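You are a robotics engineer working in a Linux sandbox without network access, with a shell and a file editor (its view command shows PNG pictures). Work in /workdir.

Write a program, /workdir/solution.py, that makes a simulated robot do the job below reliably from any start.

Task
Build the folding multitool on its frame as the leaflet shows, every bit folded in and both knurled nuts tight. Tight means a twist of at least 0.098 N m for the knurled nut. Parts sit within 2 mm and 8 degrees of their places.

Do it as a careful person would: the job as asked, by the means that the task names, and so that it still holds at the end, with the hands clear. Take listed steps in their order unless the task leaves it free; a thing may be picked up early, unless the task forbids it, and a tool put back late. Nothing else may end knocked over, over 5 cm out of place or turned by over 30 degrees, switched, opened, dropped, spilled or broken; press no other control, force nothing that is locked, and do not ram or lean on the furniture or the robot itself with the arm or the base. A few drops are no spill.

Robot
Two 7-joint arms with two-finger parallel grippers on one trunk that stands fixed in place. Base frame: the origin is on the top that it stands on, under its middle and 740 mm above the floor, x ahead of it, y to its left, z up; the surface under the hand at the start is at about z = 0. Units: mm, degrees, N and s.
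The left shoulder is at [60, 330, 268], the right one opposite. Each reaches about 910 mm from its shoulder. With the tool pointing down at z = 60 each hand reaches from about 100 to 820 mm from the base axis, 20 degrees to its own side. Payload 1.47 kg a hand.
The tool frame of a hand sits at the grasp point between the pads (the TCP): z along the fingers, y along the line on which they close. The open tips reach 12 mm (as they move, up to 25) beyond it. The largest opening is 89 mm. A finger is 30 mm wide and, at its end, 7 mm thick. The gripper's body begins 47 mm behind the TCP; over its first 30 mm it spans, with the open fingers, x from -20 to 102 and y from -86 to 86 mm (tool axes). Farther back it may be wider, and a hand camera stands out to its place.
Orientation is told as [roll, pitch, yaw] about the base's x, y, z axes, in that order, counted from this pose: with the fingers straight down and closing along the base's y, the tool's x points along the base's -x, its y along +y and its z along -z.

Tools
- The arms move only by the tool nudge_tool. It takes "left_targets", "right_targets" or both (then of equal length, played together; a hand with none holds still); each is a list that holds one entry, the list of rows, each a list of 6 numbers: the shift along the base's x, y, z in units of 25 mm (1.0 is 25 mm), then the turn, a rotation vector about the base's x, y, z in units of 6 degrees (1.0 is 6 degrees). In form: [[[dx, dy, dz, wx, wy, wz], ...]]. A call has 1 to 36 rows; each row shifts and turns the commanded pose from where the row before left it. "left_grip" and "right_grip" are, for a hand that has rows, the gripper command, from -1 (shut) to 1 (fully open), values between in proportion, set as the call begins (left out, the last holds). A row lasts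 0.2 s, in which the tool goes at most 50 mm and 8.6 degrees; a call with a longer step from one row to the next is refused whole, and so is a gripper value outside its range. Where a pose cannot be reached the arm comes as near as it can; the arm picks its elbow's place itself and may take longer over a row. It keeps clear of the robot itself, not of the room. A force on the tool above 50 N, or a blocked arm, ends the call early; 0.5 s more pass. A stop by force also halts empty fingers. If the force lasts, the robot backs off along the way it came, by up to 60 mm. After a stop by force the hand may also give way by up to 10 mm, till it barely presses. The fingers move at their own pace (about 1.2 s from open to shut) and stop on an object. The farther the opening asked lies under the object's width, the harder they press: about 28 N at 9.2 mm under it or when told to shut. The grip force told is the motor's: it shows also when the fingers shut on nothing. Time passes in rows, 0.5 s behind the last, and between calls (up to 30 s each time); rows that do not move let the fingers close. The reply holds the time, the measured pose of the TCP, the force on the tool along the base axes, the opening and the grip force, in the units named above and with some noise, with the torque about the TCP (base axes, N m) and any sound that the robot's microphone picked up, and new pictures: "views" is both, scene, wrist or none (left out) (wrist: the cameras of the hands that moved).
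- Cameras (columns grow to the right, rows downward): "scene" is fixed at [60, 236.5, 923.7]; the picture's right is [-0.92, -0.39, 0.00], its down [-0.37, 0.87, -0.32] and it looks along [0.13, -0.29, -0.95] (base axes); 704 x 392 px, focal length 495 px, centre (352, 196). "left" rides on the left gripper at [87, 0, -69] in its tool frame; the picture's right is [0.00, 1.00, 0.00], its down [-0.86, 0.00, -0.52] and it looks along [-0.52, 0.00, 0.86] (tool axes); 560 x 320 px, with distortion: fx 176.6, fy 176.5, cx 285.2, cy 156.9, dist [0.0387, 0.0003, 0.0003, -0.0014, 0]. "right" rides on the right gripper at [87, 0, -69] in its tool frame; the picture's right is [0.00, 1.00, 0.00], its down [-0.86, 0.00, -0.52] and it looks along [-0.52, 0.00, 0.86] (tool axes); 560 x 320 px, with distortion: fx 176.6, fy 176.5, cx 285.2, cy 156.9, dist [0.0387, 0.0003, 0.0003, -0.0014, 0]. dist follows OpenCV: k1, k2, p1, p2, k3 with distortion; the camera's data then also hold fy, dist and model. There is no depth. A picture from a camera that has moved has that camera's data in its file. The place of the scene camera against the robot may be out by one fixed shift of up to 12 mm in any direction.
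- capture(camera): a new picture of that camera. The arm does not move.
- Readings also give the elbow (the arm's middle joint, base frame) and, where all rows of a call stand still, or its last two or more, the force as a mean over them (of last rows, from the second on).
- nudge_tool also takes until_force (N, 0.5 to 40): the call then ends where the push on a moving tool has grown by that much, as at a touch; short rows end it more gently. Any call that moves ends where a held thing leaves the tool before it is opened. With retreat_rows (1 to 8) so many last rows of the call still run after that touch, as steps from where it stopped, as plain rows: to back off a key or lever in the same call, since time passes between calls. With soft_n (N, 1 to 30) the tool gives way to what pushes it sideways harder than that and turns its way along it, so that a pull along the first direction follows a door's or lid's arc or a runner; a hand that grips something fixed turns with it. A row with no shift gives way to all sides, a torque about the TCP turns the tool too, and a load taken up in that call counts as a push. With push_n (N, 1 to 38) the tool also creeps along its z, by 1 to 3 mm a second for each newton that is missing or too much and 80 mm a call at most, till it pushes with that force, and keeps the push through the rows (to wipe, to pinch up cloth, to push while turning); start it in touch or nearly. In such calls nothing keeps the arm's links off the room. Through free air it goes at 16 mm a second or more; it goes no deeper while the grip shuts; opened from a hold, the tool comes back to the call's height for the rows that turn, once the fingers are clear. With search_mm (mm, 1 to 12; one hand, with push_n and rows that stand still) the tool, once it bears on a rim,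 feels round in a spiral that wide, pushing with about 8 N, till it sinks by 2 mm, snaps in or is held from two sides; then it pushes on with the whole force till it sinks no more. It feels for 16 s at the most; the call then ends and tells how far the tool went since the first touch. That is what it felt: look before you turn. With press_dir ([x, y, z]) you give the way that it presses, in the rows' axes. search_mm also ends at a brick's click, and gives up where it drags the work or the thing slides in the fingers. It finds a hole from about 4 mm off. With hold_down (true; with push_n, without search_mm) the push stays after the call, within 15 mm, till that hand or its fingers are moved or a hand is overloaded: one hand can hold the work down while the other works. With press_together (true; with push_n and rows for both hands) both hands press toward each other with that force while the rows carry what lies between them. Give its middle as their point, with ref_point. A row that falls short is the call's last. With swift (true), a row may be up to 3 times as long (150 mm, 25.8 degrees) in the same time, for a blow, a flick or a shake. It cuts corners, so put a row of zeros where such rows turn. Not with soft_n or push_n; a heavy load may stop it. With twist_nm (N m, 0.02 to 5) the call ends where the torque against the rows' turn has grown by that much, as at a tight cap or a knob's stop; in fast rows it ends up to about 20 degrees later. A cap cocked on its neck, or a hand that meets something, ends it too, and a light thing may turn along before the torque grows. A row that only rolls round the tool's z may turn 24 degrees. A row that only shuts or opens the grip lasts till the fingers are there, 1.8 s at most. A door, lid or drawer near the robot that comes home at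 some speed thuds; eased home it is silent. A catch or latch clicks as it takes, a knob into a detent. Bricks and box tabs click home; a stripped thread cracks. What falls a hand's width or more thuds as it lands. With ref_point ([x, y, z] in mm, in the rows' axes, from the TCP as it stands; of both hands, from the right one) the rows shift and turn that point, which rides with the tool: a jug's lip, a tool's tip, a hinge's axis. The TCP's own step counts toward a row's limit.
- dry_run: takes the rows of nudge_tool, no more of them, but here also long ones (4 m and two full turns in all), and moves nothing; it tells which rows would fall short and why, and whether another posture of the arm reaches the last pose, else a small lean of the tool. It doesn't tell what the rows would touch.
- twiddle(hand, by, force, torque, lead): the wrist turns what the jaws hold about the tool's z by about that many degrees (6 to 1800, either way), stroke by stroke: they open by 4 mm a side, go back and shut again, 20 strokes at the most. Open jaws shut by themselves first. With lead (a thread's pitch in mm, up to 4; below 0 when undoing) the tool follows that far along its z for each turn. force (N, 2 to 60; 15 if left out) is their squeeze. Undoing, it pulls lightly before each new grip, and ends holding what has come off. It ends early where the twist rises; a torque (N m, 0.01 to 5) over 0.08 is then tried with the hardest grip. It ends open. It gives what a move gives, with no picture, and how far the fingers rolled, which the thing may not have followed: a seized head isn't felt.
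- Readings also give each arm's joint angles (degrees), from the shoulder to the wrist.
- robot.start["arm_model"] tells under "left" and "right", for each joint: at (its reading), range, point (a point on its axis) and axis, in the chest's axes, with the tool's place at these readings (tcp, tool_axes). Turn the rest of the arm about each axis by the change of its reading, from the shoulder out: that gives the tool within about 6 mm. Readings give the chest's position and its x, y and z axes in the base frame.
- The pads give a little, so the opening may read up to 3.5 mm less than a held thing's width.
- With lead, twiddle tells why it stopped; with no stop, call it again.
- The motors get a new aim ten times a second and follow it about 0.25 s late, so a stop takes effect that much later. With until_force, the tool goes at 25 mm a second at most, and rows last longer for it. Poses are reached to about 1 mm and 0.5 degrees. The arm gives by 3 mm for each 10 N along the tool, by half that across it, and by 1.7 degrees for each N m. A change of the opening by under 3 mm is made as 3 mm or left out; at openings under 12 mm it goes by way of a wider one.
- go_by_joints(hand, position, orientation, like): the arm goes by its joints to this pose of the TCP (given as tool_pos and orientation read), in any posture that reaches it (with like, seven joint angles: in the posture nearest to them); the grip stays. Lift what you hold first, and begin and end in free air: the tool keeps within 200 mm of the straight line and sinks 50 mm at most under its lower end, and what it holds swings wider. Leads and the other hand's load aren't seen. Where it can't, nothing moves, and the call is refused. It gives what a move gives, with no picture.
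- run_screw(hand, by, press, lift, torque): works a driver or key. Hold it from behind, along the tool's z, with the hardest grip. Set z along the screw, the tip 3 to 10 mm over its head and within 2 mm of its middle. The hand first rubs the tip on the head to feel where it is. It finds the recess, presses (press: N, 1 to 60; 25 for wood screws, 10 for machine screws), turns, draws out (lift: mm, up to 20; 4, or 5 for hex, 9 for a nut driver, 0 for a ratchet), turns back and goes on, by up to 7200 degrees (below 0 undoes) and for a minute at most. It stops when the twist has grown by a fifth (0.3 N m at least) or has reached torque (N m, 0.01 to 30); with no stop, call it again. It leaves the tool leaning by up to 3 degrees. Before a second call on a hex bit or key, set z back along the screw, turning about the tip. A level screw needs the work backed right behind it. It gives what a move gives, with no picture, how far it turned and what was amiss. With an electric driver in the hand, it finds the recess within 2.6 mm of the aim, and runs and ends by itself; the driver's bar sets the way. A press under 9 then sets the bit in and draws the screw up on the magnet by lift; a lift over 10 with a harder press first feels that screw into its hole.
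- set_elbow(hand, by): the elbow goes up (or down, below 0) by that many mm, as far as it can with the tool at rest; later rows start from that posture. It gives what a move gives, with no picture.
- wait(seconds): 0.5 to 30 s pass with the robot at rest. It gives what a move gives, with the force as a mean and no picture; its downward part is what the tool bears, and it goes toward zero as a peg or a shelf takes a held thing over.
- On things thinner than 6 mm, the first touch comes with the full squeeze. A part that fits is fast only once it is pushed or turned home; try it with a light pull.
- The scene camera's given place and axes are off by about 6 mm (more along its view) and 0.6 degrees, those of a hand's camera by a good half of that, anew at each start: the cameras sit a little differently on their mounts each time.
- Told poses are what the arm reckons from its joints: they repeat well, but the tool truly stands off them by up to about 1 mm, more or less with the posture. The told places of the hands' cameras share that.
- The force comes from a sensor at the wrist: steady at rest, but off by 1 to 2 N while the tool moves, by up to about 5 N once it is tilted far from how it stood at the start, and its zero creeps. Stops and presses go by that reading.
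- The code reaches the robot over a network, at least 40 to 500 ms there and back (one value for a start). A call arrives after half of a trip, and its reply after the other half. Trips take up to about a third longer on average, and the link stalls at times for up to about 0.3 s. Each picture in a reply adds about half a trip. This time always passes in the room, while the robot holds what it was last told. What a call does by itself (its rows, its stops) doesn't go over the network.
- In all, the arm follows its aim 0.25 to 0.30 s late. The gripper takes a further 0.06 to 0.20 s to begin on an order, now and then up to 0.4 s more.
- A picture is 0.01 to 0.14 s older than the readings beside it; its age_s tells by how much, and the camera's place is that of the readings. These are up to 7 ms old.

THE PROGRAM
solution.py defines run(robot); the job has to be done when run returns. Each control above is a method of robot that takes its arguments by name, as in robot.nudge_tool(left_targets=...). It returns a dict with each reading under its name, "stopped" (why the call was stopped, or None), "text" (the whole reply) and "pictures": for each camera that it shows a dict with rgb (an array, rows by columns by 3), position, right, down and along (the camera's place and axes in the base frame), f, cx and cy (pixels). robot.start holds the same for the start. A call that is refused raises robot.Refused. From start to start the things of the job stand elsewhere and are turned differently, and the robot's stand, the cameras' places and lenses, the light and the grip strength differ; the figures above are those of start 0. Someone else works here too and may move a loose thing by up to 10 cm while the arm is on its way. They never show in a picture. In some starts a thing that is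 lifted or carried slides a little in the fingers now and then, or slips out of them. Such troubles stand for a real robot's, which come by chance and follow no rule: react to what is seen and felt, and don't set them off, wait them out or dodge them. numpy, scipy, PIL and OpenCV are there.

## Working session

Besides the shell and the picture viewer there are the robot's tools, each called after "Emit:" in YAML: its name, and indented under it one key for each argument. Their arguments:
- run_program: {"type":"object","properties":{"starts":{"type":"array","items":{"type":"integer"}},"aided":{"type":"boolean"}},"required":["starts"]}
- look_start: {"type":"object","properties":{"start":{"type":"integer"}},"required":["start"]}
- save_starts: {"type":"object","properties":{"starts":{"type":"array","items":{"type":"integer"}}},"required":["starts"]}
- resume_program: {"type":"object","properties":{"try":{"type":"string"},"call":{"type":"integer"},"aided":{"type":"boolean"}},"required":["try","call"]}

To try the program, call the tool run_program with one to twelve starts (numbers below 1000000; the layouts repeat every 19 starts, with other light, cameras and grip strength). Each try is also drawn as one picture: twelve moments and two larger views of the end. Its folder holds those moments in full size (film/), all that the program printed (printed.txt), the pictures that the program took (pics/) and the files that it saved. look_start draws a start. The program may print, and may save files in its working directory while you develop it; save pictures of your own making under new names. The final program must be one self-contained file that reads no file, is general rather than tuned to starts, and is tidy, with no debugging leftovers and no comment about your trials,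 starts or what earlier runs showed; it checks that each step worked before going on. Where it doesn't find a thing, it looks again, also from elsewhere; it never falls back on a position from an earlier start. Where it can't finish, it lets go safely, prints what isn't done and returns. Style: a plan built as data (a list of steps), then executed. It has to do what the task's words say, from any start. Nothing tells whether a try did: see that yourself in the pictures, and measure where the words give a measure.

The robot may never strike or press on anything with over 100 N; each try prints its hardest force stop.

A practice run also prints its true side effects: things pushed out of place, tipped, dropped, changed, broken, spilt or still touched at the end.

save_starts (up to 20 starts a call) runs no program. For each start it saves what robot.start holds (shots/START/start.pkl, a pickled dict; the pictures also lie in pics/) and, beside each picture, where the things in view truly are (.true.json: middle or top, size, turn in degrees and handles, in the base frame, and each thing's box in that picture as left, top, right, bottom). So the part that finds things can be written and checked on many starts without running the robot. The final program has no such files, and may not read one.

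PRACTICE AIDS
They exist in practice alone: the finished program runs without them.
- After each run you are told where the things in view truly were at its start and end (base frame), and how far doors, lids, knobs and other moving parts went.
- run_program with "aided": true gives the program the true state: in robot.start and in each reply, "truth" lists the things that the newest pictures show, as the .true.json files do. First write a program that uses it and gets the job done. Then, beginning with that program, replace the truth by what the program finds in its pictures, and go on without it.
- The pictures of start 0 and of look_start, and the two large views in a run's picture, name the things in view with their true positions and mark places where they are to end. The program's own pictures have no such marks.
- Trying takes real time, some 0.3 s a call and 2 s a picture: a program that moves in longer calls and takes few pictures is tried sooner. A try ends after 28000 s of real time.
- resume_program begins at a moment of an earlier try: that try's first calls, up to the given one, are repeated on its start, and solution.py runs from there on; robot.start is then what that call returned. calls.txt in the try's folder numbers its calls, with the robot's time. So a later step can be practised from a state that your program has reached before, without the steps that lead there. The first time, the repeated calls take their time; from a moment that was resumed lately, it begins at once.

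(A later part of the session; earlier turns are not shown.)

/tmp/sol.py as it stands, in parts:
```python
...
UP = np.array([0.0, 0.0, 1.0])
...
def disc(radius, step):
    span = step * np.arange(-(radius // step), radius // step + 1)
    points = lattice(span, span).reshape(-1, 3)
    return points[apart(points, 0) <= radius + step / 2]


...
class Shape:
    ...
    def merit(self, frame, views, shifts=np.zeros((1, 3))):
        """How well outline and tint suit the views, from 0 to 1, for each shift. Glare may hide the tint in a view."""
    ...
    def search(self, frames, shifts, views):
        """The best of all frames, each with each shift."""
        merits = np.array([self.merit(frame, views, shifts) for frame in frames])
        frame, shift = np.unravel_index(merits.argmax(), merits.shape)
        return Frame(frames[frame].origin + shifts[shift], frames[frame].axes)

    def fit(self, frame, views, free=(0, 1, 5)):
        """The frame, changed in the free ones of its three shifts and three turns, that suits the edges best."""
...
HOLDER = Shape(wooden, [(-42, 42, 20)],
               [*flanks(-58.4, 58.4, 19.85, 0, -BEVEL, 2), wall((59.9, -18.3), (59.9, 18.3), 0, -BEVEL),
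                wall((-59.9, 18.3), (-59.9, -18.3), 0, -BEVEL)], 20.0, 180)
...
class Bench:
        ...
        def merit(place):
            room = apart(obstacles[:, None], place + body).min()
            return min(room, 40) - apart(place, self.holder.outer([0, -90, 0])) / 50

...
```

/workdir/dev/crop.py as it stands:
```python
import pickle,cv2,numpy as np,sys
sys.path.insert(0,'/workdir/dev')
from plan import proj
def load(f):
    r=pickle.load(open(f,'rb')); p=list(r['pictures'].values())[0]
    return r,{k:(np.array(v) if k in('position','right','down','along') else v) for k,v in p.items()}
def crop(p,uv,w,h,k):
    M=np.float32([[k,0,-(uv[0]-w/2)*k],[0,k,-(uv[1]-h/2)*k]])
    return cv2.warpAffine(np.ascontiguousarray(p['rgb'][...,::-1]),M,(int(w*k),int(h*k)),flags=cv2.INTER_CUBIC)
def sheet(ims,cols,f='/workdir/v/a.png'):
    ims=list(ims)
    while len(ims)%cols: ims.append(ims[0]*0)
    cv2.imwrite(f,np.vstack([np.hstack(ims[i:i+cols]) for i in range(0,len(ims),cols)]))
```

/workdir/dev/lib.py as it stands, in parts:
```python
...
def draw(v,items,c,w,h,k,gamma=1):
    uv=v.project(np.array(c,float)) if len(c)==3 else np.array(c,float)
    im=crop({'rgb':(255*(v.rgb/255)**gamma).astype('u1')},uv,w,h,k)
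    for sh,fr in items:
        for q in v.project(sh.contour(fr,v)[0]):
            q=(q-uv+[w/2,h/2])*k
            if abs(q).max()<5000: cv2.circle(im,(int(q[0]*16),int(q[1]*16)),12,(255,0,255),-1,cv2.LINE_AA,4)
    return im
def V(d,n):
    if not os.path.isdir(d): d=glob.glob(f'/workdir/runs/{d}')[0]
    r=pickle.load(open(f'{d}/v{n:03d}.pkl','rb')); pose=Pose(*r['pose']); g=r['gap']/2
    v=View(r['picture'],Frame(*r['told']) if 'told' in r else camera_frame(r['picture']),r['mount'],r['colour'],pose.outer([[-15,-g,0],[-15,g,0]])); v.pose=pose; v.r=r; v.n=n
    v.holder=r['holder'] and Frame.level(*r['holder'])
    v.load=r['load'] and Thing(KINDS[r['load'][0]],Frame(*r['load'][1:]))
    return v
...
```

```bash
cd /workdir && sed -n 1,290p src/60_job.py
```

```text
# ---------------------------------------------------------------- the skills

LEFT, RIGHT = 1, -1
LAYER = 5.0
SEATED, TIGHT, HARDEST = 0.06, 0.11, 0.16  # a nut's twists in N m; the task asks for 0.098
LEAN_BACK, LEAN_FORWARD = 55.0, -20.0  # a hand's pitches for turning a thing over

# Where a camera stands (x, y) and which way its hand is turned, to look over the table.
LOOKOUTS = {'right': [(290, 150, -90), (290, -50, -90), (290, -230, -90)], 'left': [(290, 100, 90), (290, 280, 90)]}
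SECOND_LOOKOUTS = {'right': [(350, -100, 90), (350, -330, 90), (230, 60, 0), (230, -130, 0)],
                   'left': [(350, 100, -90), (350, 330, -90), (230, 170, 0)]}
# Views of the holder that tell how a camera sits on its hand: turn, height, distance short of the holder.
CALIBRATION_VIEWS = [(0, CLEAR, -37), (0, CLEAR, 55), (0, 130, 90), (90, 130, 50), (90, CLEAR, 0), (180, 130, 90),
                     (180, CLEAR, 55), (180, CLEAR, -37)]

Grasp = namedtuple('Grasp', 'cost hand pose gap width proper room')


def alike(grasp, other, within=8):
    return (other is not None and grasp.hand is other.hand and apart(grasp.pose.origin, other.pose.origin) < within
            and abs(grasp.pose.spin - other.pose.spin) < 10 and abs(grasp.pose.tilt - other.pose.tilt) < 10)


class Job:
    def __init__(self, robot):
        self.robot, self.bench = robot, Bench()
        self.hands = [Hand(robot, 'right'), Hand(robot, 'left')]
        self.active = None
        self.planned, self.failed = None, []  # the grasp under way, and those that came to nothing
        self.bad_places = []  # where laying the held thing down has failed
        self.nuts = {}  # for each post that has a nut on it: the hand that turns it, and its place

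    # ------------------------------------------------------------ getting about

    def route(self, hand, goal, gap):
        """A way to the goal that passes over everything and that the arm can follow, or None."""
        if self.active not in (None, hand):
            self.park(self.active)
        start, end = hand.aloft(hand.aim), hand.aloft(goal)
        if 1 < start.origin[2] - hand.aim.origin[2] < 10 and hand.hindrance(start):
            start = hand.aim
        nearest, height = min(CRAMPED, hand.outreach(start), hand.outreach(end)) - 10, max(start.origin[2], end.origin[2])
        hubs = [[lifted(place, height)] for place in ((300, 0), (240, -hand.side * 130), (300, hand.side * 300))]
        for vias in ([], *hubs):
            way = [start, *(Pose(via, pose.spin, pose.lean) for via in vias for pose in (start, end)), end, goal]
            if all(self.bench.admits(pose, gap) and hand.outreach(pose) > nearest for pose in waypoints(way, 30, 15)[1:]):
                hindrance = hand.hindrance(*way)
                if not hindrance:
                    return way
                if 'no clear posture' in hindrance:
                    break
        return None

    def travel(self, hand, goal, gap=None):
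        way = self.route(hand, goal, gap or hand.gap)
        if way is None:
            raise Trouble(f'the {hand.name} arm finds no way to {goal.origin.round()}')
        self.active = hand
        hand.sweep(way[:-1], gap)
        hand.move(goal, step=25, gap=gap)

    def park(self, hand):
        rest = Pose((350, hand.side * 400, 170), hand.side * 135)
        self.active = hand
        hand.sweep(self.route(hand, rest, hand.gap) or [hand.aloft(hand.aim), rest])
        self.active = None

    def unwind(self, hand):
        if abs(hand.joints[2]) > 90:
            self.travel(hand, Pose((350, -hand.side * 70, 170), hand.side * 90))
            hand.unwind_shoulder()

    def get_ready(self):
        """Have both hands empty and both arms in an easy posture."""
        for hand in self.hands:
            if hand.load:
                self.lay_down(hand)
            self.unwind(hand)

    def withdraw(self):
        for hand in reversed(self.hands):
            self.park(hand)

    # ------------------------------------------------------------ looking

    def overlook(self, hand, x, y, yaw):
        self.travel(hand, hand.looking_at((x, y), yaw, 170), None if hand.load else WIDE_OPEN)
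        return hand.look()

    def find_holder(self, hand):
        for x, y, yaw in [(290, y, hand.side * 90) for y in -hand.side * np.array([130, 40, 220, -50, -140])]:
            view = self.overlook(hand, x, y, yaw)
            for _, frame in HOLDER.spot(view, lifted((x, y), HOLDER_TOP), 300)[:5]:
                frame = HOLDER.search([frame.turned(angle) for angle in range(-6, 7, 2)], disc(9, 1.5), [view])
                frame = HOLDER.fit(frame, [view], (0, 1, 2, 5))
                corners = view.project(frame.outer(lattice((-60, 60), (-20, 20))))
                if HOLDER.merit(frame, [view])[0] > 0.65 and view.shows(corners).all():
                    self.bench.holder = Frame.level(lifted(frame.origin, HOLDER_TOP), frame.yaw % 180)
                    return
        if self.bench.holder is None:
            raise Trouble('the frame and its holder are not to be seen')

    def calibrate_camera(self, hand):
        holder, views = self.bench.holder, []
        for angle, z, back in CALIBRATION_VIEWS:
            yaw = holder.yaw + (0 if hand.side > 0 else 180) + hand.side * angle
            self.travel(hand, hand.looking_at(holder.origin, yaw, z, back), WIDE_OPEN)
            views.append(hand.look())
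        mount, holder = calibrate(views, holder)
        if np.sort([HOLDER.merit(holder, [view])[0] for view in views])[1] < 0.45:
            raise Trouble(f'the views of the {hand.name} camera do not agree')
        hand.mount, self.bench.holder = mount, holder

    def survey(self, lookouts, kinds):
        hands = sorted(self.hands, key=lambda hand: hand is not self.active)
        self.bench.take_stock([self.overlook(hand, *place) for hand in hands for place in lookouts[hand.name]], kinds)

    def get_bearings(self):
        """Find the holder, learn how the cameras sit and note where the parts lie."""
        views = []
        for hand in self.hands:
            hand.mount, hand.board_colour = np.zeros(6), None
            self.find_holder(hand)
            self.calibrate_camera(hand)
            views += [self.overlook(hand, *place) for place in LOOKOUTS[hand.name]]
        self.bench.take_stock(views, KINDS.values())

    def find(self, kind):
        """The loose thing to try next for a part of this kind, looking again and from elsewhere if none is known."""
        for lookouts, least in ((LOOKOUTS, 0.4), (SECOND_LOOKOUTS, 0.3), (None, 0.15)):
            things = [thing for thing in self.bench.likely(kind) if thing.score > least]
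            if things:
                return min(things, key=lambda thing: apart(thing.frame.origin, self.bench.holder.origin))
            if lookouts:
                self.survey(lookouts, [kind])
        raise Trouble(f'no {kind.name} is to be seen')

    def viewpoints(self, thing, grasp):
        """Poses near a grasp that show the thing from above and from the side."""
        hand, hover = grasp.hand, grasp.hand.aloft(grasp.pose)
        yaw, back, pitch = hover.spin, 26 if thing.kind.shape.period else 0, 0
        if hover.tilt > 1:
            yaw, back, pitch = bearing(hover.axes[:, 2]), -15, 12
        for angle, more in ((0, 0), (0, 30), (25, 0), (-25, 0), *product((45, -45, 90, -90, 135, -135, 180), [0])):
            above = hand.aloft(hand.looking_at(thing.frame.origin, yaw + angle, CLEAR, back + more, pitch))
            if hand.outreach(above) > min(CRAMPED, hand.outreach(hover)) and self.route(hand, above, grasp.gap):
                return above, hover
        return hover.drawn_back(30), hover

    def inspect(self, thing, grasp):
        """Measure a thing and its neighbours with the hand that is to take it."""
        hand, place, views = grasp.hand, thing.frame.origin, []
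        for pose in self.viewpoints(thing, grasp):
            self.travel(hand, pose, grasp.gap)
            views.append(hand.look())
        if not self.bench.measure(thing, views):
            self.bench.loose.remove(thing)
            raise Trouble(f'the {thing.kind.name} is not where it was seen')
        for kind in KINDS.values():
            for other in self.bench.likely(kind):
                if other is not thing and other.score < 1 and apart(other.body(), place).min() < 32:
                    self.bench.measure(other, views)

    # ------------------------------------------------------------ picking up and laying down

    def stances(self, thing):
        """Ways to set the fingers: (yaw, pitch, where the thing's waist comes on the pads, extra cost).

        The hand leans to turn a thing over or to get at one near the robot; it then takes it at the pads' lowest corner.
        """
        shape, place = thing.shape, thing.frame.origin
        column = min(COLUMNS, key=lambda column: apart(column, place))
        cramped = apart(column, place) < 200
        anyway = (bearing(place - column) if cramped else self.bench.holder.yaw) + np.arange(0, 360, 15)
        yaws = [(thing.frame.yaw + 180, 0), (thing.frame.yaw, 3 * (shape.period == 360))] if shape.period else product(anyway, [0])

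        def leaning(pitch, cost, shy=0.0):
            from_corner = [-np.sign(pitch) * shy, 0, shape.thick - shape.waist - 0.8]
            return pitch, [15 * np.sign(pitch), 0, 0] + turn([0, -pitch, 0]) @ from_corner, cost

        if shape.up[2] < 0:
            ways = [leaning(LEAN_BACK, 0), (0, (0, 0, 2.5), 30)]
        elif shape.up[2] == 0:
            ways = [(0, (x, 0, 3.5), 10 - x) for x in (10, 0)]
        else:
            depths = (1.9,) if shape is NUT else (shape.waist + 0.5, shape.waist - 1.2)
            ways = [(0, (x, 0, depth), abs(x) / 3 - depth) for x, depth in product((0, -6, 6, -11, 11), depths)]
        if cramped:
            shy = 3.4 if shape.thick > 10 else 0.0
            ways += [leaning(pitch, 8 + abs(pitch) / 10 + 10 * (shape.up[2] <= 0), shy) for pitch in (-20, -32, 40, 55)]
        weight = 8 if shape.up[2] == 0 else 1
        return [(yaw, pitch, pad, weight * twist + cost) for (yaw, twist), (pitch, pad, cost) in product(yaws, ways)]

    def grasps(self, thing, before):
        """All ways to take a thing, each with its cost."""
        place, shape = thing.frame.origin, thing.shape
        obstacles = self.bench.obstacles(but=thing)
        obstacles = obstacles[apart(obstacles, place) < 200]
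        for (x, width), (yaw, pitch, pad, cost), spare in product(thing.kind.holds, self.stances(thing), (11, 6)):
            waist, gap = thing.frame.outer([x, 0, -shape.waist]), width + spare
            pose = Pose.pitched(waist, yaw, pitch)
            pose = pose.shifted(-pose.axes @ pad)
            lift = max(0, self.bench.ground(waist) + 0.8 - pose.outer(hand_hull(gap))[:, 2].min())
            pose = pose.shifted(lift * UP)
            if not self.bench.admits(pose, gap):
                continue
            room = clearance(pose.inner(obstacles), gap, width)
            up = pose.seeing(thing.frame).axes @ shape.up
            proper = x == 0 and up[2] > 0.98 and abs(up[0]) < 0.06 and (shape is not NUT or (pad[0] == 0 and lift < 1))
            cost += 2 * max(0, 4 - room) + 60 * (room < 0.8) + 15 * (x != 0) + abs(x) / 20 + 12 / spare + 2 * lift + 6 * (not proper)
            for hand in self.hands:
                grasp = Grasp(cost, hand, Pose(pose.origin, hand.spin_for(yaw, pose.origin), pose.lean), gap, width, proper, room)
                distance = hand.outreach(pose)
                if distance > CRAMPED - 30:
                    strain = distance / 100 + 15 * (distance < CRAMPED) + abs(grasp.pose.spin - hand.side * 90) / 60
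                    habit = 15 * sum(alike(grasp, other) for other in self.failed) - 3 * alike(grasp, before, 30)
                    yield grasp._replace(cost=cost + strain + habit + (hand is not self.active))

    def choose_grasp(self, thing, before=None):
        refused = set()
        for grasp in sorted(self.grasps(thing, before), key=lambda grasp: grasp.cost):
            posture = grasp.hand, round(grasp.pose.spin), round(grasp.pose.tilt)
            if posture not in refused and self.route(grasp.hand, grasp.pose, grasp.gap):
                self.planned = grasp
                return grasp
            refused.add(posture)
        self.bench.loose.remove(thing)
        raise Trouble(f'the {thing.kind.name} lies out of reach')

    def approach(self, kind):
        """Find a part and hover over it. Gives the thing and the way to take it."""
        thing = self.find(kind)
        grasp = self.choose_grasp(thing)
        for _ in range(3):
            self.inspect(thing, grasp)
            before, grasp = grasp, self.choose_grasp(thing, grasp)
            if grasp.hand is before.hand and abs(grasp.pose.spin - before.pose.spin) < 35:
                break
        return thing, grasp

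    def take(self, thing, grasp):
        hand, pose, name = grasp.hand, grasp.pose, thing.kind.name
        short = pose.inner(thing.body())[:, 2].max() + 5
        self.travel(hand, hand.aloft(pose), grasp.gap)
        touched = hand.move(pose.drawn_back(short + 2), step=5, touch=6) or hand.close_in(pose, short, 0, 5)
        if pose.inner(hand.pose.origin)[2] > (1.5 if touched else 3):
            raise Trouble(f'the fingers do not get down beside the {name}')
        if touched:
            hand.move(hand.aim.shifted(1.0 * UP))
        hand.grip(0)
        if hand.gap < 2:
            raise Trouble(f'the fingers missed the {name}')
        seat = hand.pose.seeing(thing.frame)
        if grasp.proper:
            seat = Frame.level(seat.outer(-thing.shape.waist * UP) * [1, 0, 1] + thing.shape.waist * UP, seat.yaw)
        if hand.move(hand.aim.drawn_back(3), step=1.5, touch=6) and hand.gap > 2:
            self.bench.loose.remove(thing)
            raise Trouble(f'what was taken for the {name} does not lift')
        hand.load = Thing(thing.kind, seat, shape=thing.shape)
        self.bench.remove(thing)
        hand.rise()
        self.planned = None

    def pick(self, kind):
        """Take a part so that it sits right for fitting; one that does not is first laid down in the open."""
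        for _ in range(7):
            self.get_ready()
            thing, grasp = self.approach(kind)
            self.take(thing, grasp)
            if grasp.proper and abs(grasp.hand.gap - grasp.width) < 1.8:
                return grasp.hand
            self.lay_down(grasp.hand)
        raise Trouble(f'the {kind.name} does not sit right in the fingers')

    def let_go(self, hand):
        """Open the fingers, a little higher if they have touched, since their tips reach out as they open."""
        if not hand.on_aim:
            hand.move(hand.aim.shifted(1.2 * UP))
        hand.load = None
        hand.grip(min(hand.gap + 8, WIDE_OPEN))
        hand.rise()

    def resting_poses(self, hand):
        """Poses that set the held thing down in the open, turned as far toward the right way up as the hand can lean."""
        held = hand.load
        up = held.frame.axes @ held.shape.up
        askew = np.degrees(np.arctan2(up[0], up[2]))
        pitch = wrap(180 - askew) if abs(askew) > 150 else np.clip(-askew, LEAN_FORWARD, LEAN_BACK)
```

```bash
cd /workdir && sed -n 291,530p src/60_job.py; cat src/70_plan.py; cat dev/lib.py; cat dev/debug.py
```

```text
        body, obstacles = held.body(), self.bench.obstacles()
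        for place, angle in product(self.bench.free_places()[:20], (0, 180, 45 * hand.side, -45 * hand.side)):
            yaw = self.bench.holder.yaw + 90 - hand.side * 90 + angle
            pose = Pose.pitched(place, hand.spin_for(yaw, place), pitch)
            pose = pose.shifted(lifted(place - pose.outer((body.min(0) + body.max(0)) / 2), hand.overhang(pose) + 1.2))
            untried = all(apart(pose.origin, other) > 25 for other in self.bad_places)
            if untried and clearance(pose.inner(obstacles), hand.gap + 8, 0) > 5:
                yield pose

    def lay_down(self, hand):
        self.unwind(hand)
        held = hand.load
        pose = next((pose for pose in self.resting_poses(hand) if self.route(hand, pose, hand.gap)), None)
        if pose is None:
            raise Trouble(f'there is no room to lay the {held.kind.name} down')
        self.bad_places.append(pose.origin)
        self.travel(hand, pose.shifted(8 * UP))
        hand.move(pose, step=1.0, touch=3)
        self.bad_places.clear()
        lying = hand.pose.carrying(held.frame)
        up = lying.axes @ held.shape.up
        shape = min(held.kind.shapes, key=lambda shape: abs(shape.up[2] - up[2]))
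        frame = Frame.level(lifted(lying.origin, BOARD_TOP + shape.thick), lying.yaw if shape.up[2] else bearing(up))
        self.bench.loose.append(Thing(held.kind, frame, 2.0, shape))
        self.let_go(hand)

    # ------------------------------------------------------------ fitting

    def sight_post(self, hand, side, yaw):
        """Look at a post from straight above. Gives its tip and the view."""
        for _ in range(2):
            self.travel(hand, hand.looking_at(self.bench.post(side), yaw))
            view = hand.look()
            holder = HOLDER.search([self.bench.holder], disc(4, 0.8), [view])
            guess = Frame.level(self.bench.post(side) + holder.origin - self.bench.holder.origin, 0)
            post = POST.fit(POST.search([guess], disc(2, 0.4), [view]), [view], (0, 1))
            if HOLDER.merit(holder, [view])[0] > 0.35:
                if apart(holder.origin, self.bench.holder.origin) > 1.5:
                    self.bench.holder = holder
                return post.origin, view
            self.find_holder(hand)
        raise Trouble('the post is not where it was')

    def check_seat(self, hand, view):
        """See that the held part has not slid in the fingers."""
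        held = hand.load
        expected = hand.pose.carrying(held.frame)
        turns = [expected.turned(angle) for angle in (range(-9, 10, 3) if held.shape.period == 360 else [0])]
        near, far = (held.shape.search(turns, np.outer(np.arange(-span, span + 0.1, 0.4), hand.pose.axes[:, 0]), [view])
                     for span in (1.2, 8))
        if held.shape.merit(far, [view])[0] > held.shape.merit(near, [view])[0] + 0.1:
            raise Trouble(f'the {held.kind.name} has slid in the fingers')
        seen = held.shape.fit(near, [view], (0, 1, 5) if held.shape.period else (0, 1))
        if held.shape.period == 360:
            held.frame = held.frame.turned(expected.seeing(seen).yaw)
        return seen

    def aim_at_post(self, hand, side):
        """The pose that has the held part's foot on the tip of its post (side 0: of both), or the empty fingers' tips."""
        held = hand.load

        def hand_yaw(axis):
            if held and held.shape.period == 360:
                return axis + 90 + 90 * side - held.frame.yaw
            return axis + 90 - 90 * hand.side

        tips = []
        for post in [side] if side else [-hand.side, hand.side]:
            tip, view = self.sight_post(hand, post, hand_yaw(self.bench.holder.yaw))
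            if held:
                self.check_seat(hand, view)
            tips.append(tip)
        axis = self.bench.holder.yaw if side else bearing((tips[1] - tips[0]) * hand.side)
        pose = Pose(np.mean(tips, 0), hand.spin_for(hand_yaw(axis), tips[0]))
        return pose.shifted(-pose.axes @ held.frame.outer(-held.shape.thick * UP)) if held else pose

    def lower_onto_post(self, hand, side, depth):
        """Lower the held part till it is that far down the post. Gives the pose at the tip and the force in free air."""
        for _ in range(3):
            pose = self.aim_at_post(hand, side)
            self.travel(hand, pose.drawn_back(6))
            unloaded = hand.sideways_force()
            hand.close_in(pose, 6, -5, 5)
            hand.work_down(pose.origin[2] - depth - 0.9)
            if hand.pose.origin[2] < pose.origin[2] - depth + 0.2:
                return pose, unloaded
            hand.move(hand.aim.shifted(5 * UP), step=2.5)
        raise Trouble(f'the {hand.load.kind.name} does not go onto the post')

    def feel_height(self, hand, pose, gap, lowest):
        """Come down with the finger tips that far apart; gives the height at which they touch."""
        self.travel(hand, pose.at_height(CLEAR), gap)
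        hand.close_in(pose.at_height(lowest), CLEAR - lowest, 0, 5)
        height = hand.pose.origin[2]
        hand.rise()
        return height

    def slide_home(self, hand, z, unloaded):
        """Slide the held part down its post and let go of it just short of the height z of the finger tips."""
        hand.work_down(z + 5, 1.6)
        hand.work_down(z + 1.2)
        if hand.pose.origin[2] > z + 3:
            raise Trouble(f'the {hand.load.kind.name} jams on the post')
        if hand.pose.origin[2] < z + 0.7 or not hand.on_aim:
            hand.move(hand.aim.at_height(z + 1.4))
        hand.ease(unloaded)
        self.let_go(hand)

    def thread(self, name, side, level):
        """Put a part on its post and slide it down to its level."""
        kind, foot = KINDS[name], HOLDER_TOP + level * LAYER
        hand = self.pick(kind)
        try:
            pose, unloaded = self.lower_onto_post(hand, side, 3)
            self.slide_home(hand, pose.origin[2] + foot - POST_TOP, unloaded)
        except Dropped:
            if apart(hand.pose.origin, self.bench.post(side)) > 15:
                raise
            hand.load = None
            hand.rise()
            top = self.feel_height(hand, self.aim_at_post(hand, side), 8.5, foot + 1)
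            if abs(top - foot - kind.shape.thick) > 1.5:
                raise
        self.bench.missing[kind] -= 1
        self.bench.stack_top = foot + kind.shape.thick

    def sight_bit(self, hand, shape, folded):
        """The frame of the topmost bit, which is near the given one if it is folded in."""
        self.travel(hand, hand.looking_at(self.bench.holder.origin, hand.aim.spin, back=30), 25)
        view = hand.look()
        for turns in (range(-24, 25), range(-180, 180, 2)):
            frames = [folded.turned(angle).moved([0, 0, 0, 0, droop, 0]) for angle in turns for droop in (0, 5)]
            seen = shape.fit(shape.search(frames, disc(1.2, 0.6), [view]), [view])
            if shape.merit(seen, [view])[0] > 0.35:
                return seen
        raise Trouble('the bit is not to be seen on its post')

    def straighten(self, name, side):
        """See that the topmost bit points at the other post; else lift it a little, so that its tip is free, and swing it in."""
        hand, kind = self.active, KINDS[name]
        folded = Frame.level(lifted(self.bench.post(side), self.bench.stack_top), self.bench.holder.yaw + 90 + 90 * side)
        seen = self.sight_bit(hand, kind.shape, folded)
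        skew = wrap(seen.yaw - folded.yaw)
        if abs(skew) < 2.8:
            return
        place = lifted(seen.origin, self.bench.stack_top - LAYER + 1.2)
        pose = Pose(place, hand.spin_for(self.bench.holder.yaw + 90 - 90 * hand.side, place) + skew)
        self.travel(hand, pose.at_height(CLEAR), 25)
        unloaded = hand.sideways_force()
        if hand.close_in(pose, CLEAR - place[2], 0, 5):
            raise Trouble(f'the fingers met something beside the {name}')
        hand.grip(0)
        hand.move(hand.aim.shifted(5 * UP), step=1.0, touch=10)
        hand.move(Pose(hand.aim.origin, hand.aim.spin - skew))
        hand.work_down(place[2] + 0.6)
        hand.ease(unloaded)
        self.let_go(hand)
        if abs(wrap(self.sight_bit(hand, kind.shape, folded).yaw - folded.yaw)) > 2.8:
            raise Trouble(f'the {name} is not folded in')

    def fold_in(self):
        """Square the bits up between the fingers."""
        hand = self.active
        pose = self.aim_at_post(hand, 0).at_height(HOLDER_TOP + 2)
        self.travel(hand, pose.at_height(self.bench.stack_top + 6), 45)
        if hand.move(pose, step=2, touch=5):
            raise Trouble('something lies beside the bits')
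        hand.grip(0)
        folded = hand.gap < 8
        self.let_go(hand)
        if not folded:
            raise Trouble('a bit sticks out')

    def start_nut(self, side):
        """Set a nut on a post and give it its first turns."""
        kind = KINDS['nut']
        hand = self.pick(kind)
        post = self.lower_onto_post(hand, side, 1.0)[0].carrying(hand.load.frame).origin
        hand.load = None
        self.nuts[side] = hand, post
        self.bench.missing[kind] -= 1
        hand.twiddle(540, SEATED)
        self.let_go(hand)

    def turn_nut(self, hand, post, angle, twist):
        """Turn a nut with the finger tips just clear of the plate. Tells whether it resists with that twist."""
        hand.move(Pose(lifted(post, self.bench.stack_top + 2.2 + THREAD_PITCH * angle / 360), hand.aim.spin), step=3)
        return hand.twiddle(angle, twist)

    def tighten(self, side):
        """Run a nut down, turn it as hard as the fingers can, and test its twist and its height."""
        if side not in self.nuts:
            self.start_nut(side)
        hand, post = self.nuts[side]
        pose = Pose(lifted(post, self.bench.stack_top + 4), hand.spin_for(self.bench.holder.yaw + 90 - 90 * hand.side, post))
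        self.travel(hand, pose.at_height(CLEAR), 26)
        if hand.close_in(pose, CLEAR - pose.origin[2], 0, 5):
            raise Trouble('the fingers meet something beside the nut')
        tight = False
        for _ in range(6):
            if self.turn_nut(hand, post, 540, SEATED):
                self.turn_nut(hand, post, 90, HARDEST)
                tight = self.turn_nut(hand, post, 45, TIGHT)
                break
        self.let_go(hand)
        proud = self.feel_height(hand, Pose(post, hand.aim.spin), 0.1, POST_TOP + 1) - self.bench.stack_top - NUT.thick
        if proud < -1.8:
            del self.nuts[side]
            self.bench.missing[KINDS['nut']] += 1
            raise Dropped(KINDS['nut'])
        if not tight or proud > 1.5:
            raise Trouble('the nut does not come tight')

    # ------------------------------------------------------------ mending

    def recover(self, trouble):
        """Leave the working hand empty and clear of everything."""
        hand = self.active
        if self.planned:
            self.failed.append(self.planned)
            self.planned = None
        if hand is None:
            return
        if isinstance(trouble, Dropped):
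            hand.load = None
            hand.rise()
            self.survey(LOOKOUTS, [trouble.kind])
        elif hand.load:
            hand.rise()
            self.lay_down(hand)
        else:
            self.let_go(hand)


# ---------------------------------------------------------------- the plan

Step = namedtuple('Step', 'words skill arguments vital', defaults=[True])  # nothing can follow a vital step that fails
POSTS = {LEFT: 'left', RIGHT: 'right'}
LEAFLET = [('blue', LEFT), ('green', RIGHT), ('red', LEFT), ('purple', RIGHT), ('orange', LEFT)]  # from the frame up
TRIES = 8


def make_plan():
    plan = [Step('clear the view', Job.withdraw, ()), Step('find the frame and the parts', Job.get_bearings, ())]
    for level, (colour, side) in enumerate(LEAFLET):
        plan.append(Step(f'put the {colour} bit on the {POSTS[side]} post', Job.thread, (f'{colour} bit', side, level)))
        plan.append(Step(f'fold the {colour} bit in', Job.straighten, (f'{colour} bit', side)))
        plan.append(Step(f'put a spacer on the {POSTS[-side]} post', Job.thread, ('spacer', -side, level)))
    plan.append(Step('square the bits up', Job.fold_in, ()))
    plan.append(Step('put the side plate on both posts', Job.thread, ('plate', 0, len(LEAFLET))))
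    for side, name in POSTS.items():
        plan.append(Step(f'start a nut on the {name} post', Job.start_nut, (side,), vital=False))
        plan.append(Step(f'tighten the {name} nut', Job.tighten, (side,), vital=False))
    plan.append(Step('take the hands away', Job.withdraw, ()))
    return plan


def attempt(job, action, *arguments):
    """Do something; give the trouble that it met, if any."""
    try:
        action(job, *arguments)
    except (Trouble, job.robot.Refused) as trouble:
        return trouble
    return None


def carry_out(job, step):
    for _ in range(TRIES):
        trouble = attempt(job, step.skill, *step.arguments)
        if trouble is None:
            return True
        print(f'{step.words}: {trouble}')
        while trouble is not None:
            trouble = attempt(job, Job.recover, trouble)
            trouble = trouble if isinstance(trouble, Dropped) else None
    return False


def run(robot):
    job, plan, undone = Job(robot), make_plan(), []
    for index, step in enumerate(plan):
        if carry_out(job, step):
            continue
        if step.vital:
            undone += plan[index:]
            attempt(job, Job.get_ready)
            attempt(job, Job.withdraw)
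            break
        undone.append(step)
    print('Not done: ' + '; '.join(step.words for step in undone) if undone else 'The multitool is built and both nuts are tight.')
import sys,glob,pickle,time,os
sys.path.insert(0,'/workdir/dev')
exec(''.join(open(f).read() for f in sorted(glob.glob('/workdir/src/*.py'))))
from crop import load,crop,sheet
np.set_printoptions(precision=2,suppress=True,linewidth=170)
def oldview(f,mount=np.zeros(6),bc=None):
    r,p=load(f); h=list(r['pictures'])[0]; s=r['state']
    A=Rotation.from_euler('xyz',s[h+'_orientation'],degrees=True).as_matrix()
    g=s[h+'_finger_gap']/2
    c=Frame(s[h+'_tool_pos'],A).outer([[-15,-g,-25.2],[-15,g,-25.2]])
    return View(p,camera_frame(p),mount,bc,c),r,h
def draw(v,items,c,w,h,k,gamma=1):
    uv=v.project(np.array(c,float)) if len(c)==3 else np.array(c,float)
    im=crop({'rgb':(255*(v.rgb/255)**gamma).astype('u1')},uv,w,h,k)
    for sh,fr in items:
        for q in v.project(sh.contour(fr,v)[0]):
            q=(q-uv+[w/2,h/2])*k
            if abs(q).max()<5000: cv2.circle(im,(int(q[0]*16),int(q[1]*16)),12,(255,0,255),-1,cv2.LINE_AA,4)
    return im
def V(d,n):
    if not os.path.isdir(d): d=glob.glob(f'/workdir/runs/{d}')[0]
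    r=pickle.load(open(f'{d}/v{n:03d}.pkl','rb')); pose=Pose(*r['pose']); g=r['gap']/2
    v=View(r['picture'],Frame(*r['told']) if 'told' in r else camera_frame(r['picture']),r['mount'],r['colour'],pose.outer([[-15,-g,0],[-15,g,0]])); v.pose=pose; v.r=r; v.n=n
    v.holder=r['holder'] and Frame.level(*r['holder'])
    v.load=r['load'] and Thing(KINDS[r['load'][0]],Frame(*r['load'][1:]))
    return v
def full(v): return np.ascontiguousarray(v.rgb[...,::-1].astype('u1'))


# ======================= practice-only tracing
import pickle, time, traceback
LOG = open('log.txt', 'w')
np.set_printoptions(precision=2, suppress=True, linewidth=200)
STATE = {'n': 0, 'reply': {}, 'truth': [], 'calls': 0}
def log(*a): print(*a, file=LOG, flush=True)
def hook(owner, name):
    def deco(f):
        old = getattr(owner, name) if not isinstance(owner, dict) else owner[name]
        new = lambda *a, **k: f(old, *a, **k)
        owner.__setitem__(name, new) if isinstance(owner, dict) else setattr(owner, name, new)
    return deco
def fr(f): return '%s y%.1f t%.1f' % (f.origin, f.yaw, f.tilt)
def true_near(name, p):
    c = [t for t in STATE['truth'] if name.split()[0] in t['name']]
    if not c: return ''
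    t = min(c, key=lambda t: apart(t['centre'], p)); return 'TRUE %s y%s t%s' % (t['centre'], t['yaw'], t['tilt'])
def held_truth(h):
    c = [t for t in STATE['truth'] if h.load.kind.name.split()[0] in t['name']]
    if not c: return ''
    mid = h.load.frame.outer([26.5 * ('bit' in h.load.kind.name), 0, -h.load.shape.thick / 2])
    t = min(c, key=lambda t: apart(t['centre'], h.pose.outer(mid))); return 'TRUEDIFF %s t%s' % ((h.pose.inner(t['centre']) - mid).round(1), t['tilt'])
@hook(Job, 'feel_height')
def _(old, j, *a):
    z = old(j, *a); log('FELT', z); return z
@hook(Hand, 'read')
def _(old, h, reply, aim=None):
    st = old(h, reply, aim); n = h.name; STATE['reply'] = reply
    snd = [x for x in reply.get('text', '').split('\n') if 'sound' in x or 'hear' in x or 'rolled' in x]
    log('   ', n[0], 't%.0f' % reply['t'], h.pose.origin.round(1), '%.1f' % h.pose.spin, h.pose.lean[:2].round(1), 'F', reply[n + '_wrist_force'], 'M', reply[n + '_moment'], 'g', h.gap, reply[n + '_grip_force'], 'E', [round(x) for x in reply[n + '_elbow']], 'J', [round(x) for x in reply[n + '_joint angles']], (st or '')[:90], *snd)
    return st
@hook(Hand, 'hindrance')
def _(old, h, *poses):
    text = old(h, *poses)
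    if text: log('  NOREACH', h.name, len(poses), poses[-1].origin.round(), round(poses[-1].spin), poses[-1].lean.round(), text[:260].replace('\n', ' '))
    return text
@hook(Hand, 'look')
def _(old, h):
    cap = h.robot.capture; got = {}
    class R:
        def capture(self, **k): got.update(cap(**k)); return got
    robot, h.robot = h.robot, R()
    try: v = old(h)
    finally: h.robot = robot
    STATE['n'] += 1; v.n = STATE['n']; STATE['truth'] = got.get('truth', [])
    b = STATE['job'].bench
    pickle.dump(dict(picture=got['pictures'][h.name], told=(v.told.origin, v.told.axes), mount=h.mount, colour=h.board_colour, pose=(h.pose.origin, h.pose.spin, h.pose.lean), gap=h.gap, truth=STATE['truth'], hand=h.name,
                     holder=b.holder and (b.holder.origin, b.holder.yaw), load=h.load and (h.load.kind.name, h.load.frame.origin, h.load.frame.axes)), open('v%03d.pkl' % v.n, 'wb'))
    log('  view', v.n)
    return v
@hook(Job, '__init__')
def _(old, j, robot): STATE['job'] = j; old(j, robot)
@hook(Job, 'calibrate_camera')
def _(old, j, h): old(j, h); log('CAL', h.name, h.mount, fr(j.bench.holder))
@hook(Bench, 'take_stock')
def _(old, b, views, kinds):
    old(b, views, kinds); log('STOCK', [(t.kind.name[:4], round(float(t.score), 2), *map(int, t.frame.origin[:2])) for t in b.loose if t.kind in kinds])
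@hook(Bench, 'measure')
def _(old, b, thing, views):
    ok = old(b, thing, views); log('MEAS', thing.kind.name, thing.kind.shapes.index(thing.shape), ok, '%.2f' % thing.score, fr(thing.frame), [v.n for v in views], true_near(thing.kind.name, thing.frame.origin)); return ok
@hook(Job, 'choose_grasp')
def _(old, j, *a):
    g = old(j, *a); log('GRASP', g.hand.name, g.pose.origin, '%.0f lean %.0f' % (g.pose.spin, g.pose.lean @ heading(g.pose.spin + 90)), 'gap', g.gap, 'cost %.1f' % g.cost, g.proper); return g
@hook(Job, 'sight_post')
def _(old, j, h, side, yaw):
    p, v = old(j, h, side, yaw); log('POST', side, p, 'off', (p - j.bench.post(side))[:2], 'merit %.2f' % POST.merit(Frame.level(p, 0), [v])[0], v.n); return p, v
@hook(Job, 'lower_onto_post')
def _(old, j, h, *a):
    p = old(j, h, *a); log('ON', h.load.kind.name, 'miss', h.pose.origin - p[0].origin); return p
@hook(Job, 'let_go')
def _(old, j, h):
    h.load and log('LETGO', h.load.kind.name, 'foot %.1f' % h.pose.carrying(h.load.frame).outer(-h.load.shape.thick * UP)[2], 'F', STATE['reply'][h.name + '_wrist_force']); old(j, h)
@hook(Job, 'check_seat')
def _(old, j, h, v):
    e = h.pose.carrying(h.load.frame); f0 = h.load.frame
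    try: s = old(j, h, v)
    except Trouble: log('SEAT slid', v.n, held_truth(h)); raise
    log('SEAT', h.load.kind.name, f0.origin, 'diff', h.pose.inner(s.origin) - f0.origin, 'yaw %.1f' % e.seeing(s).yaw, 'merit %.2f' % h.load.shape.merit(s, [v])[0], v.n, held_truth(h)); return s
@hook(Hand, 'nudge')
def _(old, h, way, gap=None, **o):
    st = old(h, way, gap, **o)
    if 'push_n' in o: log('SEARCH', st, [x for x in STATE['reply']['text'].split('\n') if not x.startswith(('left_', 'right_', 'chest', 't:'))][:3])
    return st
@hook(Hand, 'ease')
def _(old, h, u):
    t = STATE['reply']['t']; old(h, u); log('EASE', (h.force - u)[:2], 'dt %.0f' % (STATE['reply']['t'] - t), 'left_mean force' in STATE['reply'])
@hook(Job, 'sight_bit')
def _(old, j, h, shape, folded):
    s = old(j, h, shape, folded); log('SKEW %.1f' % wrap(s.yaw - folded.yaw), 't%.0f' % s.tilt, STATE['n'], true_near([c for c in BITS if BITS[c] is shape][0], s.origin)); return s
def dump_state(job, index):
    b = job.bench
    S = dict(t=STATE['reply'].get('t'), index=index, active=job.active and job.active.name,
             hands=[(h.name, h.mount, h.board_colour, (h.camera.origin, h.camera.axes), (h.aim.origin, h.aim.spin, h.aim.lean), h.gap) for h in job.hands],
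             holder=b.holder and (b.holder.origin, b.holder.axes), top=b.stack_top, pegs=b.pegs, missing={k.name: n for k, n in b.missing.items()},
             nuts={s: (h.name, p) for s, (h, p) in job.nuts.items()},
             loose=[(t.kind.name, t.frame.origin, t.frame.axes, t.score, t.kind.shapes.index(t.shape)) for t in b.loose])
    pickle.dump(S, open('state%02d.pkl' % index, 'wb'))
@hook(globals(), 'carry_out')
def _(old, job, step):
    STATE['index'] = STATE.get('index', -1) + 1; dump_state(job, STATE['index']); return old(job, step)
@hook(globals(), 'attempt')
def _(old, job, action, *a):
    log('==', action.__name__, *a)
    t = old(job, action, *a)
    if t is not None: log('TROUBLE', t)
    return t
@hook(globals(), 'run')
def _(old, robot):
    try: old(robot)
    except Exception: log(traceback.format_exc()); print(traceback.format_exc()[-700:])
@hook(Hand, 'unwind_shoulder')
def _(old, h):
    a = list(h.joints); old(h); log('UNWIND', h.name, np.round(a), np.round(h.joints))
```

```bash
cd /workdir && nproc && cat > dev/t_cal4.py <<'EOF'
from lib import *
cases=[('032_start26',2),('032_start34',2),('032_start34',11),('032_start35',14),('032_start35',35)]
ims=[]
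for d,n in cases:
    vs=[V(d,n+i) for i in range(8)]; H0=vs[0].holder
    T=[t for v in vs for t in v.r['truth'] if 'frame' in t['name']][0]
    print(d,n,vs[0].r['hand'],'H0',H0.origin,H0.yaw,'true',T['centre'],T['yaw'])
    for v in vs:
        shifts = np.concatenate([disc(15, 1.5) + UP * rise for rise in (-12, -6, 0, 6, 12)])
        f0=HOLDER.search([H0], shifts, [v]); f=HOLDER.fit(f0,[v],(0,1,2,5))
        print('   ',v.n,f0.origin-H0.origin,f.origin-H0.origin,'%.1f'%f.yaw,'%.2f %.2f'%(HOLDER.merit(f0,[v])[0],HOLDER.merit(f,[v])[0]))
        if (d,n) in (cases[0],cases[3]): ims.append(draw(v,[(HOLDER,f)],f.origin,300,200,1.3))
cv2.imwrite('/workdir/v/cal.png',np.vstack([np.hstack(ims[i:i+4]) for i in range(0,16,4)]))
EOF
python3 dev/t_cal4.py
```

```text
2
032_start26 2 right H0 [260.26 -42.63  29.  ] 89.31462988983895 true [260.0, -55.0, 45.0] -90.0
    2 [ 1.5 -3.   6. ] [ 1.2  -3.05  3.36] 89.4 0.71 0.72
    3 [ 0. -3.  6.] [ 0.48 -3.25  2.9 ] 89.6 0.77 0.84
    4 [ 0. -3.  0.] [ 0.29 -2.72  2.5 ] 89.4 0.79 0.80
    5 [  9. -12.   6.] [  9.13 -13.01   3.45] 89.5 0.89 0.92
    6 [  9. -12.   6.] [  9.14 -11.96   6.6 ] 89.7 0.71 0.70
    7 [ 0.  -7.5  6. ] [-0.41 -7.27  4.52] 89.4 0.64 0.64
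    8 [-1.5 -6.   6. ] [-0.77 -6.26  4.71] 89.4 0.62 0.65
    9 [ -1.5 -10.5   6. ] [ -1.42 -10.68   5.13] 89.4 0.29 0.30
032_start34 2 right H0 [261.81  48.07  29.  ] 89.95819400751706 true [260.0, 45.0, 45.0] -90.0
    2 [ 0.  -1.5  6. ] [ 0.27 -0.6   7.78] 89.6 0.66 0.68
    3 [ 0.  -1.5  6. ] [-0.3  -0.96  7.79] 89.7 0.81 0.85
    4 [0. 0. 6.] [-0.39 -0.51  7.19] 89.7 0.82 0.83
    5 [ 1.5 -4.5 12. ] [ 0.73 -5.06  8.15] 89.7 0.89 0.93
    6 [ 0.  -4.5 12. ] [ 0.04 -5.52  8.51] 89.8 0.71 0.84
    7 [-4.5 -9.  12. ] [-3.94 -8.34 10.25] 89.7 0.82 0.85
    8 [-4.5 -6.   6. ] [-4.27 -5.58  8.43] 89.7 0.74 0.86
    9 [-4.5 -6.  12. ] [-4.72 -5.56  9.43] 89.8 0.62 0.63
032_start34 11 right H0 [261.66  48.14  29.  ] 90.02337025834431 true [260.0, 45.0, 45.0] -90.0
    11 [ 0.  0. 12.] [ 0.47 -0.54  7.93] 89.6 0.67 0.69
    12 [ 0.  -1.5  6. ] [ 0.04 -0.75  7.96] 89.8 0.80 0.84
    13 [ 0.  -1.5  6. ] [ 0.06 -0.76  7.03] 89.7 0.81 0.83
    14 [ 0. -6.  6.] [ 1.01 -5.18  8.23] 89.6 0.87 0.93
    15 [ 0.  -4.5 12. ] [ 0.46 -5.7   8.62] 89.7 0.68 0.85
    16 [-4.5 -6.   6. ] [-3.89 -5.45  7.21] 89.7 0.79 0.83
    17 [-4.5 -6.   6. ] [-4.04 -5.51  8.23] 89.6 0.74 0.86
    18 [-4.5 -6.  12. ] [-4.28 -5.59  9.51] 89.9 0.61 0.62
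032_start35 14 left H0 [312.2   45.08  29.  ] 89.92984806850335 true [310.0, 45.0, 45.0] -90.0
    14 [1.5 0.  0. ] [ 0.91  0.26 -0.3 ] 90.2 0.64 0.66
    15 [0. 0. 0.] [0.57 0.65 1.82] 90.2 0.73 0.82
    16 [0.  1.5 0. ] [0.41 0.53 2.29] 90.2 0.81 0.83
    17 [-3.  3.  0.] [-2.46  2.54  1.64] 90.2 0.92 0.94
    18 [-3.  3.  0.] [-2.6   3.2   1.27] 90.3 0.79 0.85
    19 [-4.5  0.   0. ] [-4.9  -0.41  1.97] 90.2 0.81 0.84
    20 [-6.  0.  0.] [-5.23 -0.4   2.23] 90.2 0.77 0.86
    21 [-6.  0.  0.] [-5.34 -0.18  2.57] 89.9 0.64 0.69
032_start35 35 left H0 [311.93  43.55  29.  ] 89.97276949885176 true [310.0, 45.0, 45.0] -90.0
    35 [1.5 1.5 0. ] [ 1.16  1.76 -0.24] 90.0 0.68 0.68
    36 [1.5 3.  0. ] [0.98 2.1  1.61] 90.1 0.78 0.84
    37 [1.5 3.  0. ] [0.73 1.99 2.03] 90.3 0.79 0.82
    38 [-3.   4.5  0. ] [-2.37  4.5   1.72] 90.2 0.93 0.94
    39 [-1.5  4.5  0. ] [-2.29  4.54  1.15] 90.2 0.78 0.84
    40 [-4.5  1.5  0. ] [-4.68  1.95  2.42] 90.2 0.84 0.85
    41 [-4.5  1.5  0. ] [-4.97  1.34  2.15] 90.2 0.79 0.85
    42 [-4.5  1.5  6. ] [-5.    1.36  2.53] 90.3 0.64 0.65
```

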